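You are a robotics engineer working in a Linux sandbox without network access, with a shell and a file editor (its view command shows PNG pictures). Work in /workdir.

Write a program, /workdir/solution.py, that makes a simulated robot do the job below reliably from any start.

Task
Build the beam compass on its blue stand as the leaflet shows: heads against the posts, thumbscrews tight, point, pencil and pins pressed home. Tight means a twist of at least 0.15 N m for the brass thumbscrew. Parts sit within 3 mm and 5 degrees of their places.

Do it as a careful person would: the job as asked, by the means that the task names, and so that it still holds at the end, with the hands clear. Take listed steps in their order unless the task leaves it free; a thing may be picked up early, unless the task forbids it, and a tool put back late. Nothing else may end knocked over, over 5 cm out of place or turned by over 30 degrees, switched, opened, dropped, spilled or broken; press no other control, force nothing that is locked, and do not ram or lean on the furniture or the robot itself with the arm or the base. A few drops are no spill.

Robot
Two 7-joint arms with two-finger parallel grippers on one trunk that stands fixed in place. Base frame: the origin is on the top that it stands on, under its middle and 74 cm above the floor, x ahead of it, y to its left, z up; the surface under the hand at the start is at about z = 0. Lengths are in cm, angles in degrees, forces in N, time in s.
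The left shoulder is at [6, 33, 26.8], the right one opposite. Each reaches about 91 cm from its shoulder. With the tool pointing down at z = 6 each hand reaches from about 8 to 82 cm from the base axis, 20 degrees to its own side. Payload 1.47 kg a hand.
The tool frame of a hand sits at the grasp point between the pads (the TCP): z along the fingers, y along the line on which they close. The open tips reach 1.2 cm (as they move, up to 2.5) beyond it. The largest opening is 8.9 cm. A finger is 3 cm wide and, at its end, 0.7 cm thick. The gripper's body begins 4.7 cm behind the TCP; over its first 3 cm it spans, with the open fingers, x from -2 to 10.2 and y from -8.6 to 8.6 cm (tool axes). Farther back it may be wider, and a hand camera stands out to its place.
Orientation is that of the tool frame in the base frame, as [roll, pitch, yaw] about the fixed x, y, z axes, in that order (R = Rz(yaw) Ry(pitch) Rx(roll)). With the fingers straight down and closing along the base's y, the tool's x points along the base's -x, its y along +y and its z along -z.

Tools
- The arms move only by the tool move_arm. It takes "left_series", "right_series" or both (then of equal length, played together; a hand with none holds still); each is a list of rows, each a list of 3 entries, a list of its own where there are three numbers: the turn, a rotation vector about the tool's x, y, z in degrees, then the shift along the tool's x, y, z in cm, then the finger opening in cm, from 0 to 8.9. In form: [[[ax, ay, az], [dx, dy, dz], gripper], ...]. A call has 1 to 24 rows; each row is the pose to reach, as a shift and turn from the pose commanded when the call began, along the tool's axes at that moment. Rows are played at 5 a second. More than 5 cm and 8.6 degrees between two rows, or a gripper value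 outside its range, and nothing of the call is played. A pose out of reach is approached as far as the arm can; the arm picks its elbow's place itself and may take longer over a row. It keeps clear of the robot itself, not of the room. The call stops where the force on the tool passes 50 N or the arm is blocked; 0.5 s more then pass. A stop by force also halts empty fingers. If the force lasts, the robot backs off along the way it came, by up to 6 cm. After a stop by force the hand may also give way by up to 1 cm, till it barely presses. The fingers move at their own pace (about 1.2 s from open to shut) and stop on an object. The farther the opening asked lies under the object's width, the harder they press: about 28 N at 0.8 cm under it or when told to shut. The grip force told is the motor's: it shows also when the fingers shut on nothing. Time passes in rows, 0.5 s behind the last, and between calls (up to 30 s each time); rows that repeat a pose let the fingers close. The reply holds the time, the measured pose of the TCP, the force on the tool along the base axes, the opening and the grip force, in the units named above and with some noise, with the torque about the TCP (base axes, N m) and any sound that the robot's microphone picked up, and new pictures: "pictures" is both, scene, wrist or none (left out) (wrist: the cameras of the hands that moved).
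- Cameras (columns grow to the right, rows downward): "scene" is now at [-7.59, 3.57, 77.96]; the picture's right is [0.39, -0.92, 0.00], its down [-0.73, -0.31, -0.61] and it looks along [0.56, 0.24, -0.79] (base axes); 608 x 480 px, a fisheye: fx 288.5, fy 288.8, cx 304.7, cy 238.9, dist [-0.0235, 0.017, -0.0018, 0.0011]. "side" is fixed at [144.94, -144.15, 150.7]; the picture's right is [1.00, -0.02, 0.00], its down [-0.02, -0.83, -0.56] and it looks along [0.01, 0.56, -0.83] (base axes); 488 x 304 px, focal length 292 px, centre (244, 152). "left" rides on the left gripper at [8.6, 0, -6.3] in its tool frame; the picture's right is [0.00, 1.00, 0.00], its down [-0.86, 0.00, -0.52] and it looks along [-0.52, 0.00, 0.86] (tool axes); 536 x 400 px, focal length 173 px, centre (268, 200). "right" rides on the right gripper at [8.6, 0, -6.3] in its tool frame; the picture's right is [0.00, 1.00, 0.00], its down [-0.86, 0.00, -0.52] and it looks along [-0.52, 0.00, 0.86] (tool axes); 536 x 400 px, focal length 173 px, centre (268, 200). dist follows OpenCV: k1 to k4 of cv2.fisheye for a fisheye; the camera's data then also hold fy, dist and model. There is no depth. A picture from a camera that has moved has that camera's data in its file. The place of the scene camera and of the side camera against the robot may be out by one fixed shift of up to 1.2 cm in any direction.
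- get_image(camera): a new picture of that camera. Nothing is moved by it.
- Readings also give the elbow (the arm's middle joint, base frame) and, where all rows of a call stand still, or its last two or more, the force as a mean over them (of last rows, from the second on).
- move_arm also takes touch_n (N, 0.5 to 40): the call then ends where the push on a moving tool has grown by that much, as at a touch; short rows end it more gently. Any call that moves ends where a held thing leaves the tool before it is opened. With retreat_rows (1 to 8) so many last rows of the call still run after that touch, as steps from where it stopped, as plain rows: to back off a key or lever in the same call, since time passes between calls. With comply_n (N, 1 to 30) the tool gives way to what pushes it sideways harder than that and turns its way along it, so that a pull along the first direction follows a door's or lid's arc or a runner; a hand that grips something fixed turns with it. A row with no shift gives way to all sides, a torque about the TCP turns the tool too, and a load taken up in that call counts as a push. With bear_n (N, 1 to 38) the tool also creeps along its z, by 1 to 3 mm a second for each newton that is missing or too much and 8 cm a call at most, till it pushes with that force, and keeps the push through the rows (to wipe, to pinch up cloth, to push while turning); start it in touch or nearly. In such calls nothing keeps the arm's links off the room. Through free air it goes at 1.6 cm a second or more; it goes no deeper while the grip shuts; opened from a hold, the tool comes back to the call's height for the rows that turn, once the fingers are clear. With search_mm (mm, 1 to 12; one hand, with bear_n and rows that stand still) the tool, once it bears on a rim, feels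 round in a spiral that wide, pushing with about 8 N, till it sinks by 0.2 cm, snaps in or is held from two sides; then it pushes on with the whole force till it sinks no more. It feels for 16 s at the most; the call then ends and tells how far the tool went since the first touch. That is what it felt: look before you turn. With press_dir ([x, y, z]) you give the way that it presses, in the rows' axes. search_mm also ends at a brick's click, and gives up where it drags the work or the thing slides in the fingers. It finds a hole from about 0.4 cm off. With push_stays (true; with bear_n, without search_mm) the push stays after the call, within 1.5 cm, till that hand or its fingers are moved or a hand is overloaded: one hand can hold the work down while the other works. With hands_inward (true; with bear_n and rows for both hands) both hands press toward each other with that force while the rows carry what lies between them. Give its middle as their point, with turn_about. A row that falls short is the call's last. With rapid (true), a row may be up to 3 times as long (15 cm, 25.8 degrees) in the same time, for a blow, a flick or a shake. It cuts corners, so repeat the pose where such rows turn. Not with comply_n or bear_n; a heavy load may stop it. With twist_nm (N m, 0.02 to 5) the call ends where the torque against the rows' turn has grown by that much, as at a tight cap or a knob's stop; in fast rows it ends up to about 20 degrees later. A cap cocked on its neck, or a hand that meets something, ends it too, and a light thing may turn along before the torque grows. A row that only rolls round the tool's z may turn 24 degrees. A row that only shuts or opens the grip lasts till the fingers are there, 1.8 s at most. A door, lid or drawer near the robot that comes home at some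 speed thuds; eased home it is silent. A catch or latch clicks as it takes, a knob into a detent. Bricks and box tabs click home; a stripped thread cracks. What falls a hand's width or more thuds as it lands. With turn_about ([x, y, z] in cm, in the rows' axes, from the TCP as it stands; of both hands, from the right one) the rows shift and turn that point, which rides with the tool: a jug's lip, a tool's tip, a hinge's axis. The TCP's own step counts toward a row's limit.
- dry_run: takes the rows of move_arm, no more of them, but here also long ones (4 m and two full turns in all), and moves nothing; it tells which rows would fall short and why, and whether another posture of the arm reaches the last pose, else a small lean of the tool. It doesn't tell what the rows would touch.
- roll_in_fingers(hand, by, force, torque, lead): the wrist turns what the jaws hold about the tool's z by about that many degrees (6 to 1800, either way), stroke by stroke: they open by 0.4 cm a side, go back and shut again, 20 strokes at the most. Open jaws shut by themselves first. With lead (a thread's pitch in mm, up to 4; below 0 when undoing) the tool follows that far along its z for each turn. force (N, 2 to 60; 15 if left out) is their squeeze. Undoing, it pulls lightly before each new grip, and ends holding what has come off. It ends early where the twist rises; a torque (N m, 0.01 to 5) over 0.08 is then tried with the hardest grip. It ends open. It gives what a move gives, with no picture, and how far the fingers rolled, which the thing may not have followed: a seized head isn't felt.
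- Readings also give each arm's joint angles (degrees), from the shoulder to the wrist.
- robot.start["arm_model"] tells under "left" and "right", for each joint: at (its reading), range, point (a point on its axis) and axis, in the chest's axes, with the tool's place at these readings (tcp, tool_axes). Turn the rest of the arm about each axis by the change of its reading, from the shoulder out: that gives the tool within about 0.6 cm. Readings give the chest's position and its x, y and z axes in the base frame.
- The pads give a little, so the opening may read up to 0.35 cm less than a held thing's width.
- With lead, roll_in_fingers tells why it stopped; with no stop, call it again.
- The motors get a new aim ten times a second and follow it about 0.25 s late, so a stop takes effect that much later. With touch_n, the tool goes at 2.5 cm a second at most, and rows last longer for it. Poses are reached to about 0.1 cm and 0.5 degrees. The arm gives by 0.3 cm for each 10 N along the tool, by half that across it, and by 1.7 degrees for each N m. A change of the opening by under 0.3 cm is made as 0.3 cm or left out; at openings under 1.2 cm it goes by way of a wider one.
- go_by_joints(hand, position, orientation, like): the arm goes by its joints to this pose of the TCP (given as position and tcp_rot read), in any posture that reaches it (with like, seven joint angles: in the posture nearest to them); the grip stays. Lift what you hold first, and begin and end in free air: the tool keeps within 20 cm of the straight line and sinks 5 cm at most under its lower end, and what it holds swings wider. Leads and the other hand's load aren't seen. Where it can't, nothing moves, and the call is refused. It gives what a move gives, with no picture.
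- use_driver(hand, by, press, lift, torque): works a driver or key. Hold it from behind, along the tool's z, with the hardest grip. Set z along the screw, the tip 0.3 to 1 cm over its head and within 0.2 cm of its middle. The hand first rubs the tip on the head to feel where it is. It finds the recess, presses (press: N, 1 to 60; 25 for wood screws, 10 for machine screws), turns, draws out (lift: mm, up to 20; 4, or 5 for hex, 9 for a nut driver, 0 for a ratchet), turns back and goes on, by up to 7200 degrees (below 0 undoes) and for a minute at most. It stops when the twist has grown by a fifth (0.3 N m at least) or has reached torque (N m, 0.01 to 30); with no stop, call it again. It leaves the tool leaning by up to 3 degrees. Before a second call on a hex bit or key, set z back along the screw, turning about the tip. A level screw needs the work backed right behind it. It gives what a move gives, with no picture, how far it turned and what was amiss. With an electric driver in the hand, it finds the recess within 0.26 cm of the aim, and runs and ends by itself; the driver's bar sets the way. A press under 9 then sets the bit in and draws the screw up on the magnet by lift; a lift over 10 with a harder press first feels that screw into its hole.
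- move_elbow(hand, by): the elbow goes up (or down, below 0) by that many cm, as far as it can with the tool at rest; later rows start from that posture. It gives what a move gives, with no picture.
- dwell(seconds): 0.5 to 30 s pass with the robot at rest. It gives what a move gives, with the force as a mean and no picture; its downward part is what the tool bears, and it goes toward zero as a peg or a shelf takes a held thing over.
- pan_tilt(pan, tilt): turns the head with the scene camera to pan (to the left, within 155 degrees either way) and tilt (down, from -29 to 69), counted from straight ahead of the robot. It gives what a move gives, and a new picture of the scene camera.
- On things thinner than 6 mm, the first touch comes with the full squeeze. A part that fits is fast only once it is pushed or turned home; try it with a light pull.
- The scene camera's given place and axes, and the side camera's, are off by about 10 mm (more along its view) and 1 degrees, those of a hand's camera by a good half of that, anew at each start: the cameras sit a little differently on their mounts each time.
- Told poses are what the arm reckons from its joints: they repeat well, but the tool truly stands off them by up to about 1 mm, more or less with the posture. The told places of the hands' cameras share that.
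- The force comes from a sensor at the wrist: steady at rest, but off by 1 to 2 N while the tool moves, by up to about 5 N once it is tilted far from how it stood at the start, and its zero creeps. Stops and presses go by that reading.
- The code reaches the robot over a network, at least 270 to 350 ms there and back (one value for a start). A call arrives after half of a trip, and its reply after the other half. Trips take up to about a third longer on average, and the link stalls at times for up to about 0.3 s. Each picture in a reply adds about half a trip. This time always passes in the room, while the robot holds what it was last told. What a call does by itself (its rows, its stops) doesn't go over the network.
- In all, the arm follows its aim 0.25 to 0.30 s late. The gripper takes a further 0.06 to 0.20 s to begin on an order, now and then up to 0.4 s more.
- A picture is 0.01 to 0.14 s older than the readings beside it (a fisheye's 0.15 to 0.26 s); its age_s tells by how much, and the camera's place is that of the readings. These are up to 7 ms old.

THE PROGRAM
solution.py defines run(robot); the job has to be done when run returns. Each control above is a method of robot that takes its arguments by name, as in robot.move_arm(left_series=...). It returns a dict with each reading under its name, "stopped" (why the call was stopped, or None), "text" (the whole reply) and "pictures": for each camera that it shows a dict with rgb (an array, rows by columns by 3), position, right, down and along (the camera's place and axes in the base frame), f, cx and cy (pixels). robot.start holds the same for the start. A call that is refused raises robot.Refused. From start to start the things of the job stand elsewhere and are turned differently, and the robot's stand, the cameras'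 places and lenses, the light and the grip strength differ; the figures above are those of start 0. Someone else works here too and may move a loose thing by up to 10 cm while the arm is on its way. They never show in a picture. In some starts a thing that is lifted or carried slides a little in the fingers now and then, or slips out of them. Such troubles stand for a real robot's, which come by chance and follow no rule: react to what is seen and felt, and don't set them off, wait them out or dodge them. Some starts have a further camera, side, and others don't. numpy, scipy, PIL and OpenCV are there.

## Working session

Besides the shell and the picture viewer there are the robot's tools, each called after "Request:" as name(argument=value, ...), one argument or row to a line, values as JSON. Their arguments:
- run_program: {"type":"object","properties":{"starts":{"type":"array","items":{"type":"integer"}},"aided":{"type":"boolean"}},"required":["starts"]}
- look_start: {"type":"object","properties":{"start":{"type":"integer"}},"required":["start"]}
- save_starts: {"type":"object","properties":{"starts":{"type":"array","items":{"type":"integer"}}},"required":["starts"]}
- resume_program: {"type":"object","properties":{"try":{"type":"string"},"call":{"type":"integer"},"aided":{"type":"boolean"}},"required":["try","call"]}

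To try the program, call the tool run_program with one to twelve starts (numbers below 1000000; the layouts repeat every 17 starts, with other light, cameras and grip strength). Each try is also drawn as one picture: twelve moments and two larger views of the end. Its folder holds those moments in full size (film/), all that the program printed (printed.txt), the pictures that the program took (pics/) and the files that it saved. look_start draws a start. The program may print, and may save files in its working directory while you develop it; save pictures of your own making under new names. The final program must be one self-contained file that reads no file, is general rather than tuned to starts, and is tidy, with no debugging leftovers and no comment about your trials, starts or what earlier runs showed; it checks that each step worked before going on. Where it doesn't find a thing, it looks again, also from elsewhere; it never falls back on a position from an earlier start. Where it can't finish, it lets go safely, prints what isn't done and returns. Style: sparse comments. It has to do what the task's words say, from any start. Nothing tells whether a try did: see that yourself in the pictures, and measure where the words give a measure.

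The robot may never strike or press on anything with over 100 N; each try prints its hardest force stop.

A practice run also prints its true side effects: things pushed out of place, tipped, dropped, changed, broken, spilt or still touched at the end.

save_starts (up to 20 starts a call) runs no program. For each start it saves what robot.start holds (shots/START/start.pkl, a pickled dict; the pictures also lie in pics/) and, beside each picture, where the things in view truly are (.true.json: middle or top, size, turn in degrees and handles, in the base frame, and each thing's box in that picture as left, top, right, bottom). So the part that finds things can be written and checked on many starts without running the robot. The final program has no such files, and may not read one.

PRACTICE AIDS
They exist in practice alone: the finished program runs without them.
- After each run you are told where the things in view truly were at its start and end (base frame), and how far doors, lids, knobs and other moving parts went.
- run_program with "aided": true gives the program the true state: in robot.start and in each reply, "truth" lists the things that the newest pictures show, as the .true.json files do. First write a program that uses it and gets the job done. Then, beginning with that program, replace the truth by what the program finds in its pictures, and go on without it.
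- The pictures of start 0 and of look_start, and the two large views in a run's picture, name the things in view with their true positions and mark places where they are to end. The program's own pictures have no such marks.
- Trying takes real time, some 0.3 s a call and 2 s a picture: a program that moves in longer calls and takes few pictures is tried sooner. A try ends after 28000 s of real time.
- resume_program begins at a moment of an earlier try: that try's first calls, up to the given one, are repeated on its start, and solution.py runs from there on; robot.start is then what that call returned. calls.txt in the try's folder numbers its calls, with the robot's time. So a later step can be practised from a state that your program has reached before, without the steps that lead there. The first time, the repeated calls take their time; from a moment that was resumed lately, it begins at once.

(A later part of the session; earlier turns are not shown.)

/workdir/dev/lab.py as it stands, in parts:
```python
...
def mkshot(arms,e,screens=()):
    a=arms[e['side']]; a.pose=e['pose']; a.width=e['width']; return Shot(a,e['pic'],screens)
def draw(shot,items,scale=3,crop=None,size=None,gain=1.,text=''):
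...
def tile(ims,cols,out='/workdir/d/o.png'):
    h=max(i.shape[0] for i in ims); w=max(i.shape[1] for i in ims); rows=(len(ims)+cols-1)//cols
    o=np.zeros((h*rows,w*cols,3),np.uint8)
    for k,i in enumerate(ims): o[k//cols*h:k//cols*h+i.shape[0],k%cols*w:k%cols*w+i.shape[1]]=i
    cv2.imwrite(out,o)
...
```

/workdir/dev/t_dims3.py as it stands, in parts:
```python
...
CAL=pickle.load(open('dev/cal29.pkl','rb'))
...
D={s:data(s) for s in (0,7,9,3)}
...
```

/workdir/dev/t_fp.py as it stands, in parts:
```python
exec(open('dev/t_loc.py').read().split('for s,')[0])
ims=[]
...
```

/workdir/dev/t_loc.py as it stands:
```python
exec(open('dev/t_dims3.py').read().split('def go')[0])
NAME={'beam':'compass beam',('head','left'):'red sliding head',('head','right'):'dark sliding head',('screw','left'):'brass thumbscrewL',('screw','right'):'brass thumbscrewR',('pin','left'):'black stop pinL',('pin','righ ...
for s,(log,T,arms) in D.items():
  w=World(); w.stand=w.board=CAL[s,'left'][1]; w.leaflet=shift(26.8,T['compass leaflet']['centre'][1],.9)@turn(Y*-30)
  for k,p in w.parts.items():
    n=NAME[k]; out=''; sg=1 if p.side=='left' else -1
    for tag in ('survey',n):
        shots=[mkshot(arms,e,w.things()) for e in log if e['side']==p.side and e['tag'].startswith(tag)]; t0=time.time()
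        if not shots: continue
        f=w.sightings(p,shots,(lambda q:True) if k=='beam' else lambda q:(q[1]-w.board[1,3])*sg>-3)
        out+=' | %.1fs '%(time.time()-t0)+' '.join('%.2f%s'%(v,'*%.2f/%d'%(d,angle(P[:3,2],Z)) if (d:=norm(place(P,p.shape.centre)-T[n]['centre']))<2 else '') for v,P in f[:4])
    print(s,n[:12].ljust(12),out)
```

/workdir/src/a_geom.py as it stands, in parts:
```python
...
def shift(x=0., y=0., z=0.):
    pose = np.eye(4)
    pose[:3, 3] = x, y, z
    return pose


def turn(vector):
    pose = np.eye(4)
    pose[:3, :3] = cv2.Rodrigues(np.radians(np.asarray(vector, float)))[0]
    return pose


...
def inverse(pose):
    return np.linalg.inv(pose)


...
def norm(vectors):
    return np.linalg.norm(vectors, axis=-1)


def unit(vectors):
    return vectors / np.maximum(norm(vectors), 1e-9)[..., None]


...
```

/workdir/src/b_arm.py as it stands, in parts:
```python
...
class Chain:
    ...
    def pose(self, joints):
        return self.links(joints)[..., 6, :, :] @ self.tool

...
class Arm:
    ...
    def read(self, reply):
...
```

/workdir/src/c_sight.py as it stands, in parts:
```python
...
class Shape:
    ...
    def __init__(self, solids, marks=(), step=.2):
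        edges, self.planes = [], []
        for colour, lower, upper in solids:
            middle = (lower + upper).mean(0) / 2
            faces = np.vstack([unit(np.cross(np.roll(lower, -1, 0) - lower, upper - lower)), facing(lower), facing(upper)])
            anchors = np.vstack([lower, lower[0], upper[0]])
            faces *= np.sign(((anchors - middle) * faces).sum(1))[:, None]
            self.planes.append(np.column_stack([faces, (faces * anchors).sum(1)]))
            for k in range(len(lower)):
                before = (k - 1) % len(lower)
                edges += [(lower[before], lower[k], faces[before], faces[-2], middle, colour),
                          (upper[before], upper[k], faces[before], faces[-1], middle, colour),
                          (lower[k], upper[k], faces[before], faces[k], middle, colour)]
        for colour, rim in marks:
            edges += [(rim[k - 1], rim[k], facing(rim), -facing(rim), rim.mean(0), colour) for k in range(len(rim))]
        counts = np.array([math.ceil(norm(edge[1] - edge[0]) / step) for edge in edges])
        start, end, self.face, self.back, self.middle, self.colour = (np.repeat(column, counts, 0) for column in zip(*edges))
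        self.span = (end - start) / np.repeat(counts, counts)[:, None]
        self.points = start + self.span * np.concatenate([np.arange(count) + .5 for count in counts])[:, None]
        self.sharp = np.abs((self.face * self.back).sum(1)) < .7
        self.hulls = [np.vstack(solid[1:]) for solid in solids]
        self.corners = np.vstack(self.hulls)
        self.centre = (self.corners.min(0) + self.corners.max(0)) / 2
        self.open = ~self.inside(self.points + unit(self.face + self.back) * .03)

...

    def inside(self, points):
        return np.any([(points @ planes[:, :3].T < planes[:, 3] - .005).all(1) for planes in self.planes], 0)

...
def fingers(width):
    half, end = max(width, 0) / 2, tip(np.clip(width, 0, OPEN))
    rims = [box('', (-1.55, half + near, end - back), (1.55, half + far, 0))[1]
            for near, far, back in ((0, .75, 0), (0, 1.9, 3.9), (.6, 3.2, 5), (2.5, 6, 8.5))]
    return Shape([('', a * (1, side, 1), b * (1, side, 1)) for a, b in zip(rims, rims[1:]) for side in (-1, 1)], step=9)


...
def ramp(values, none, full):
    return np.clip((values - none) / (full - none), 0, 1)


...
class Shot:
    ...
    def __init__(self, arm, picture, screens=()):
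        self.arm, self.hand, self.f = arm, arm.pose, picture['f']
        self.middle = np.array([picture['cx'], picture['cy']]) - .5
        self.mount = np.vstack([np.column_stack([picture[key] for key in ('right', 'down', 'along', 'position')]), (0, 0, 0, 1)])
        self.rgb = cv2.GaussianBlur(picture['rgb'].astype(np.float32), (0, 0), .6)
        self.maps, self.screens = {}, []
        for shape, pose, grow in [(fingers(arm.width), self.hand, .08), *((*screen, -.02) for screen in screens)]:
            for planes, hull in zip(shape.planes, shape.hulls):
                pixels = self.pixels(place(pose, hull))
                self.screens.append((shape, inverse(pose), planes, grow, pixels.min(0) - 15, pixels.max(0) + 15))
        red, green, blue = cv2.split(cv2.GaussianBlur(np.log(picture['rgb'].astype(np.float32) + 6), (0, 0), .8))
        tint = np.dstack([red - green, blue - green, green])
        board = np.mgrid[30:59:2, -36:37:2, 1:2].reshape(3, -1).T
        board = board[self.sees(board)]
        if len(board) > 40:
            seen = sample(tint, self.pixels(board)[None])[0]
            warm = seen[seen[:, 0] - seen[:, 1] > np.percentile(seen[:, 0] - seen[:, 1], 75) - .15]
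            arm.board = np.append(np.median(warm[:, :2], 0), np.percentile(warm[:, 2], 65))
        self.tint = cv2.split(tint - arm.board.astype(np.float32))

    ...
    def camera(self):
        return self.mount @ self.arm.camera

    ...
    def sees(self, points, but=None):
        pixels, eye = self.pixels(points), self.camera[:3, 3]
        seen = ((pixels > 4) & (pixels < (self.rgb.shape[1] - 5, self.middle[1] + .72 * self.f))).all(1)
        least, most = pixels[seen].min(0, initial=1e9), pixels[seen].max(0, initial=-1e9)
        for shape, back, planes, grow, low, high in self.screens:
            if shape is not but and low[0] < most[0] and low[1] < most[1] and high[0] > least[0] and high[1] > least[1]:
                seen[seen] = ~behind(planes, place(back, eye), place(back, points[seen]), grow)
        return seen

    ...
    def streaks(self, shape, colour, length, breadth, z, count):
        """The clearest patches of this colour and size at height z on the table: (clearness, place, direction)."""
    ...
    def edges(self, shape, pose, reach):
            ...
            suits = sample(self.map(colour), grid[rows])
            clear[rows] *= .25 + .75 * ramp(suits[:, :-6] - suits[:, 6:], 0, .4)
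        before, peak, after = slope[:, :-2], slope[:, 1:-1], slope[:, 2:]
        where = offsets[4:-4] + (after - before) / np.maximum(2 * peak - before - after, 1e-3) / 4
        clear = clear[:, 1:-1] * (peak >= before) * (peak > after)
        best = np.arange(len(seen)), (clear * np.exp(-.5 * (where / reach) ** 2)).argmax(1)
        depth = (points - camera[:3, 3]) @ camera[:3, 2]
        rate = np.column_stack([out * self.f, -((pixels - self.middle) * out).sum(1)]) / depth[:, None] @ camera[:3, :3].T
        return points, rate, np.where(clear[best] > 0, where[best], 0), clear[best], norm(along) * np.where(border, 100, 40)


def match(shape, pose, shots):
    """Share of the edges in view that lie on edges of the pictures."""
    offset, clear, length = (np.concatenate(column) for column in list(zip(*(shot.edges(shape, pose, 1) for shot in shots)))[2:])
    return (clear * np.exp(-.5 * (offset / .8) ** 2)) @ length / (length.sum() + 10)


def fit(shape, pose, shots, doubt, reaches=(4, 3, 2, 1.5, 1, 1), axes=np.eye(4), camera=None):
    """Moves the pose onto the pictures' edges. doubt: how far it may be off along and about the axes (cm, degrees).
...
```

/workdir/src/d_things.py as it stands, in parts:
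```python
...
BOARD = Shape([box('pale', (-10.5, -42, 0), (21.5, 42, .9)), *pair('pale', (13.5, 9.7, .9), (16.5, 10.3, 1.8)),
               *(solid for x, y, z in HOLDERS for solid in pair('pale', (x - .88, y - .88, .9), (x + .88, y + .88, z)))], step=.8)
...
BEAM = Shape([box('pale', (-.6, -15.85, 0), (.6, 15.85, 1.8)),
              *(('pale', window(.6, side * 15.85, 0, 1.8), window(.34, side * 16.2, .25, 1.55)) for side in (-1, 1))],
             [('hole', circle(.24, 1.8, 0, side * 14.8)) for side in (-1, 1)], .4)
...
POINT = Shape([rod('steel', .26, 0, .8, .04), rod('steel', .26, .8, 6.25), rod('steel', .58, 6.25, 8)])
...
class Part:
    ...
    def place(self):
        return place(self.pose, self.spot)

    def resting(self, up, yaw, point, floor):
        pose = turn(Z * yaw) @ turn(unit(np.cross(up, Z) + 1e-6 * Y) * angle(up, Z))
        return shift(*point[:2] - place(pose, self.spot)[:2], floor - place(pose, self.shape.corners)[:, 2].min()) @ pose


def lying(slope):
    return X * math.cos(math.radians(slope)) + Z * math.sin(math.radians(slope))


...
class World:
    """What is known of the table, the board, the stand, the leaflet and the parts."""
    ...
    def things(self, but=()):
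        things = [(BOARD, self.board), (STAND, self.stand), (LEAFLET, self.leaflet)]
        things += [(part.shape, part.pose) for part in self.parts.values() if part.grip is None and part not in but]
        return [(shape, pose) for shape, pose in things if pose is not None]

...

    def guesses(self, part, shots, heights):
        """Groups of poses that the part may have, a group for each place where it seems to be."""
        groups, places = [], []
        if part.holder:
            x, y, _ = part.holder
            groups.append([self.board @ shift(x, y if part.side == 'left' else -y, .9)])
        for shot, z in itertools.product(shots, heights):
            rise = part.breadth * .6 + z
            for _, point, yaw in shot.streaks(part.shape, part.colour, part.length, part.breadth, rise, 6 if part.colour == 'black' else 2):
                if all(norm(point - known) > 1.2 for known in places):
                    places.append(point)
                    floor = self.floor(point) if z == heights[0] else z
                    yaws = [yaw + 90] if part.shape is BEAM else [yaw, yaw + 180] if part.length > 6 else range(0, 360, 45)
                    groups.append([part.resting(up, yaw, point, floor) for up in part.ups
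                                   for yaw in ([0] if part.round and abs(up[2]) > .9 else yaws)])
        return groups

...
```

View /workdir/d/o.png

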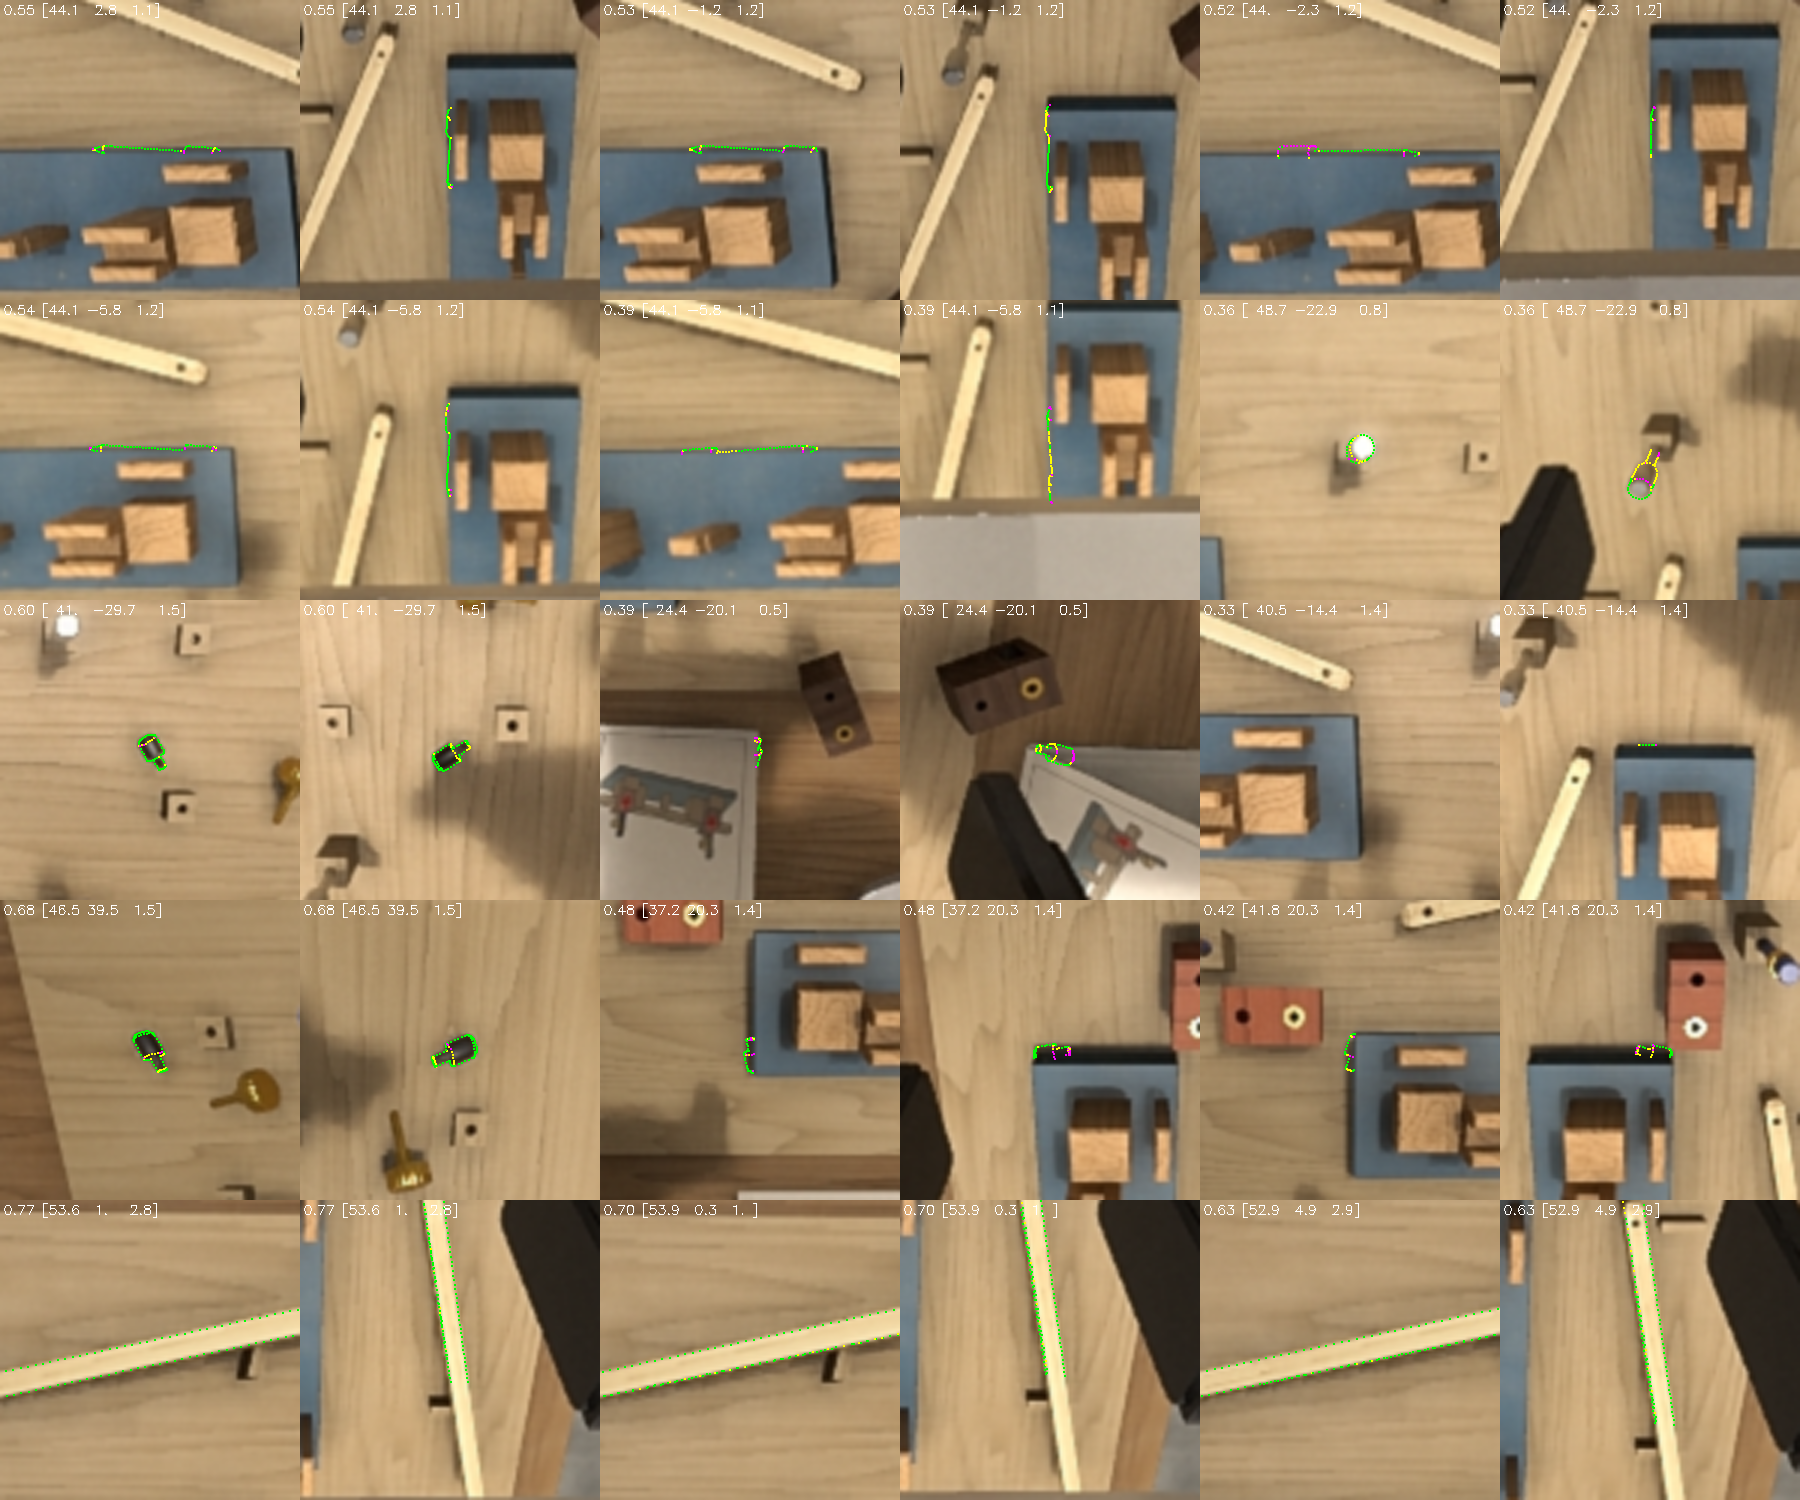

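```bash
cd /workdir && python3 - <<'E'
s=open('src/c_sight.py').read()
s=s.replace("""        edges, self.planes = [], []
""","""        edges, self.planes = [], []
""")
s=s.replace("""        self.sharp = np.abs((self.face * self.back).sum(1)) < .7
""","""        fold = (self.face * self.back).sum(1)
        self.sharp, self.weight = np.abs(fold) < .7, np.where(fold < -.99, 3, 1)
""")
s=s.replace("""    def inside(self, points):
        return np.any([(points @ planes[:, :3].T < planes[:, 3] - .005).all(1) for planes in self.planes], 0)""","""    def inside(self, points, depth):
        return np.any([(points @ planes[:, :3].T < planes[:, 3] - depth).all(1) for planes in self.planes], 0)""")
s=s.replace("unit(self.face + self.back) * .03)","unit(self.face + self.back) * .03, .005)")
s=s.replace("""        for shape, pose, grow in [(fingers(arm.width), self.hand, .08), *((*screen, -.02) for screen in screens)]:
            for planes, hull in zip(shape.planes, shape.hulls):
                pixels = self.pixels(place(pose, hull))
                self.screens.append((shape, inverse(pose), planes, grow, pixels.min(0) - 15, pixels.max(0) + 15))
""","""        for shape, pose in [(fingers(arm.width), self.hand), *screens]:
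            for planes, hull in list(zip(shape.planes, shape.hulls))[shape is BOARD:]:
                pixels = self.pixels(place(pose, hull))
                self.screens.append((shape, inverse(pose), planes, pixels.min(0) - 15, pixels.max(0) + 15))
""")
s=s.replace("for shape, back, planes, grow, low, high in","for shape, back, planes, low, high in").replace("place(back, points[seen]), grow)","place(back, points[seen]), .1)")
s=s.replace("""        return points, rate, np.where(clear[best] > 0, where[best], 0), clear[best], norm(along) * np.where(border, 100, 40)""",
"""        length = norm(along) * np.where(border, 100, 40) * shape.weight[seen]
        return points, rate, np.where(clear[best] > 0, where[best], 0), clear[best], length""")
open('src/c_sight.py','w').write(s)
s=open('src/d_things.py').read()
a=s.index("    def guesses(")
s=s[:a]+'''    def holder(self, part):
        x, y, _ = part.holder
        return self.board @ shift(x, y if part.side == 'left' else -y, .9)

    def score(self, part, pose, shots):
        """How well the pictures show the part lying loose at this pose; over .3 is a sighting."""
        if part.holder and norm(pose[:3, 3] - self.holder(part)[:3, 3]) < .8 and pose[2, 2] > .99:
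            return match(part.shape, pose, shots) * (1.6 if part.shape is POINT else 1)
        points = place(pose, part.shape.points[::3])
        sunk = np.any([shape.inside(place(inverse(at), points), .2) for shape, at in self.things([part]) if shape is not part.shape], 0)
        share = max(shot.share(part.shape, pose) for shot in shots)
        return match(part.shape, pose, shots) * ramp(share, -.2, .7) * ramp(sunk.mean(), .2, 0)

    def guesses(self, part, shots, heights):
        """Groups of poses that the part may have, a group for each place where it seems to be."""
        groups, places = [[self.holder(part)]] if part.holder else [], []
        for shot, z in itertools.product(shots, heights):
            count = 6 if part.colour in ('black', 'steel') else 2
            for _, point, yaw in shot.streaks(part.shape, part.colour, part.length, part.breadth, z + part.breadth * .6, count):
                if all(norm(point - known) > 1.2 for known in places):
                    places.append(point)
                    floor = self.floor(point) if z == heights[0] and part.shape is not BEAM else z
                    yaws = [yaw + 90] if part.shape is BEAM else [yaw, yaw + 180] if part.length > 6 else range(0, 360, 45)
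                    groups.append([part.resting(up, yaw, point, floor) for up in part.ups
                                   for yaw in ([0] if part.round and abs(up[2]) > .9 else yaws)])
        return groups

    def sightings(self, part, shots, wanted=lambda point: True, heights=(.9,)):
        """Poses at which the pictures show the part, with their scores, best first."""
        found = []
        for group in self.guesses(part, shots, heights):
            point = place(group[0], part.spot)
            if wanted(point):
                views = sorted(shots, key=lambda shot: norm(shot.camera[:3, 3] - point) / (.1 + shot.share(part.shape, group[0])))[:2]
                rough = [part.refine(pose, views, (8, 5, 3, 2)) for pose in group]
                rough.sort(key=lambda pose: -match(part.shape, pose, views))
                found += [(self.score(part, pose, views), pose) for pose in (part.refine(pose, views) for pose in rough[:4])]
        return sorted(found, key=lambda sighting: -sighting[0])


'''
s=s.replace('''

def lying(''','''
    def refine(self, pose, shots, reaches=(3, 2, 1.5, 1, 1)):
        if self.shape is BEAM:
            return fit(BEAM, pose, shots, (1, 2, 1, 3, .1, 3), reaches, pose)
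        return fit(self.shape, pose, shots, (1.5, 1.5, .3, 2, 2, 20), reaches)


def lying(''')
open('src/d_things.py','w').write(s)
s=open('dev/t_loc.py').read()
s=s.replace("        out+=","        f=[a for i,a in enumerate(f) if all(norm(a[1][:3,3]-b[1][:3,3])>.3 for b in f[:i])]\n        out+=")
open('dev/t_loc.py','w').write(s)
E
python3 dev/t_loc.py
```

```text
0 compass beam  | 1.0s 0.39*1.25/89 0.33 0.33 0.25
0 dark sliding  | 2.1s 0.69*0.15/0 0.64*0.15/179 0.52*0.14/179 0.47*0.16/4 | 2.1s 0.71*0.13/0 0.63*0.13/179 0.47*0.13/179 0.38*0.16/4
0 brass thumbs  | 0.5s 0.58*0.17/73 0.34*1.96/179 0.32 0.21 | 0.4s 0.60*0.13/74 0.27 0.26*1.94/178 0.16
0 black stop p  | 1.0s 0.66*0.13/89 0.55*0.53/179 0.49*0.65/89 0.36 | 0.8s 0.69*0.15/90 0.46*0.36/178 0.40 0.37
0 red sliding   | 0.8s 0.67*0.06/0 0.61*0.06/178 | 0.8s 0.64*0.09/0 0.60*0.08/179 0.41*0.08/179 0.35*0.14/1
0 brass thumbs  | 0.5s 0.57*0.14/0 0.22 0.20 0.19 | 0.5s 0.55*0.14/1 0.25 0.20 0.17
0 black stop p  | 0.9s 0.62*0.10/90 0.50*0.77/179 0.50*0.91/90 0.43 | 0.9s 0.68*0.11/90 0.48*0.87/89 0.27 0.23
0 steel centre  | 0.5s 0.62*0.14/0 0.41 0.38 0.35 | 0.5s 0.50*0.30/0 0.32 0.30 0.24
0 blue pencil   | 0.3s 0.39*0.14/0 0.10 0.08 0.07 | 0.3s 0.51*0.24/1 0.08 0.07 0.04
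7 compass beam  | 1.0s 0.19 0.14*1.74/176 0.13*1.74/3 0.13
7 dark sliding  | 1.7s 0.71 0.53 0.48 0.19 | 2.7s 0.30 0.26 0.25 0.22
7 brass thumbs  | 0.4s 0.62*0.12/74 0.36*1.81/179 0.33*1.79/73 0.20 | 0.4s 0.59*0.17/74 0.27*1.76/178 0.25 0.25
7 black stop p  | 1.1s 0.60*0.11/90 0.56*0.76/179 0.47*0.88/90 0.39 | 1.1s 0.71*0.09/89 0.48*0.84/90 0.43*0.91/178 0.36
7 red sliding   | 0.8s 0.65*0.15/0 0.59*0.15/178 | 0.8s 0.69*0.12/0 0.62*0.13/179 0.41*0.12/179 0.35*0.18/2
7 brass thumbs  | 0.5s 0.59*0.11/73 0.39*1.74/178 0.23 0.21 | 0.4s 0.53*0.09/73 0.26*1.79/179 0.22*0.94/73 0.18
7 black stop p  | 0.8s 0.58*0.15/90 0.54*0.72/179 0.47*0.92/90 0.30 | 0.8s 0.66*0.11/90 0.33*0.55/90 0.29 0.27*0.15/89
7 steel centre  | 0.4s 0.57*0.34/0 0.41 0.40 0.40 | 0.6s 0.54*0.21/0 0.39 0.36 0.36
7 blue pencil   | 0.3s 0.43*0.13/0 0.09 0.08 0.08 | 0.2s 0.53*0.20/1 0.07 0.03
9 compass beam  | 0.9s 0.58*0.67/0 0.42*1.14/89 0.40 0.35
9 dark sliding  | 1.9s 0.66*0.22/0 0.60*0.21/179 0.20 0.18 | 2.1s 0.74*0.17/0 0.65*0.17/179 0.24 0.22
9 brass thumbs  | 0.5s 0.56*0.22/73 0.29*1.57/74 0.29 0.25 | 0.4s 0.59*0.25/74 0.21 0.20*1.84/74 0.18*1.95/73
9 black stop p  | 1.0s 0.60*0.15/89 0.49*0.75/179 0.44*0.89/90 0.37 | 0.9s 0.62*0.13/90 0.46*0.81/90 0.44*0.87/179 0.33
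9 red sliding   | 0.8s 0.67*0.12/178 0.66*0.12/1 0.57*0.14/178 0.46*0.14/2 | 0.8s 0.71*0.17/0 0.64*0.17/179 0.47*0.17/179 0.37*0.17/0
9 brass thumbs  | 0.4s 0.66*0.09/73 0.38*1.75/179 0.27*1.98/74 0.16 | 0.5s 0.58*0.06/73 0.26 0.24 0.12
9 black stop p  | 1.0s 0.68*0.14/90 0.49*0.92/90 0.34 0.34 | 0.9s 0.64*0.15/89 0.48*0.86/90 0.34 0.32
9 steel centre  | 0.5s 0.41*0.25/0 0.34 0.32 0.32 | 0.5s 0.49*0.20/0 0.45 0.36 0.33
9 blue pencil   | 0.4s 0.41*0.25/1 0.15 0.10 0.10 | 0.2s 0.51*0.05/1 0.08 0.03
3 compass beam  | 1.0s 0.27*1.76/179 0.18*1.88/1 0.17 0.16
3 dark sliding  | 2.1s 0.65*0.11/0 0.59*0.10/179 0.22 0.21 | 1.6s 0.73*0.16/0 0.65*0.15/179 0.17 0.17
3 brass thumbs  | 0.5s 0.64*0.10/73 0.33*1.75/179 0.30 0.24 | 0.4s 0.55*0.11/74 0.25 0.22*1.90/74 0.21
3 black stop p  | 0.9s 0.62*0.83/179 0.59*0.09/90 0.52*0.84/90 0.29 | 1.0s 0.67*0.09/90 0.49*0.76/90 0.32 0.30
3 red sliding   | 0.8s 0.64*0.12/0 0.59*0.12/179 | 0.7s 0.70*0.06/0 0.66*0.05/179 0.47*0.06/179 0.37*0.05/0
3 brass thumbs  | 0.4s 0.61*0.15/73 0.33*1.67/179 0.29 0.19 | 0.5s 0.60*0.11/72 0.27 0.26 0.25
3 black stop p  | 0.8s 0.63*0.13/89 0.54*0.87/179 0.52*0.76/90 0.36 | 0.9s 0.71*0.10/90 0.49*0.78/89 0.36 0.33
3 steel centre  | 0.5s 0.55*0.19/0 0.35 0.34 0.33 | 0.5s 0.49*0.21/0 0.30 0.29 0.24
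3 blue pencil   | 0.3s 0.47*0.13/0 0.09 0.08 0.08 | 0.3s 0.53*0.20/1 0.09 0.09 0.04
```

```bash
cd /workdir && cat > dev/t_fp.py <<'E'
exec(open('dev/t_loc.py').read().split('for s,')[0])
ims=[]
for s,k in ((0,'beam'),(7,'beam'),(3,'beam')):
    log,T,arms=D[s]
    w=World(); w.stand=w.board=CAL[s,'left'][1]; w.leaflet=shift(26.8,T['compass leaflet']['centre'][1],.9)@turn(Y*-30); p=w.parts[k]
    shots=[mkshot(arms,e,w.things()) for e in log if e['side']==p.side and e['tag'].startswith('survey')]
    g=w.guesses(p,shots,(.9,)); P=g[0][0]; Q=p.refine(P,shots,(8,5,3,2)); Q=p.refine(Q,shots); print(v6(P),v6(Q),T['compass beam']['centre'],match(BEAM,Q,shots),w.score(p,Q,shots))
    for A in (P,Q): ims+=[draw(x,[(p.shape,A)],2,size=(230,200)) for x in shots]
tile(ims,4)
E
python3 dev/t_fp.py
```

```text
[ 54.     2.     0.9    0.     0.   158.18] [ 54.83   2.09  -0.38   1.52   7.92 155.95] [53.7, 2.5, 1.8] 0.3589608334519149 0.1772085127167681
[ 52.25  -0.25   0.9    0.     0.   158.18] [ 52.71  -0.1    0.18   0.83   4.34 157.11] [51.7, 0.4, 2.4] 0.35810993399102536 0.1314580770346802
[ 52.75   1.5    0.9    0.     0.   163.64] [ 52.76   1.91   0.74   0.1    0.78 163.22] [52.3, 2.1, 2.4] 0.3634429041240238 0.133415749615148
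```

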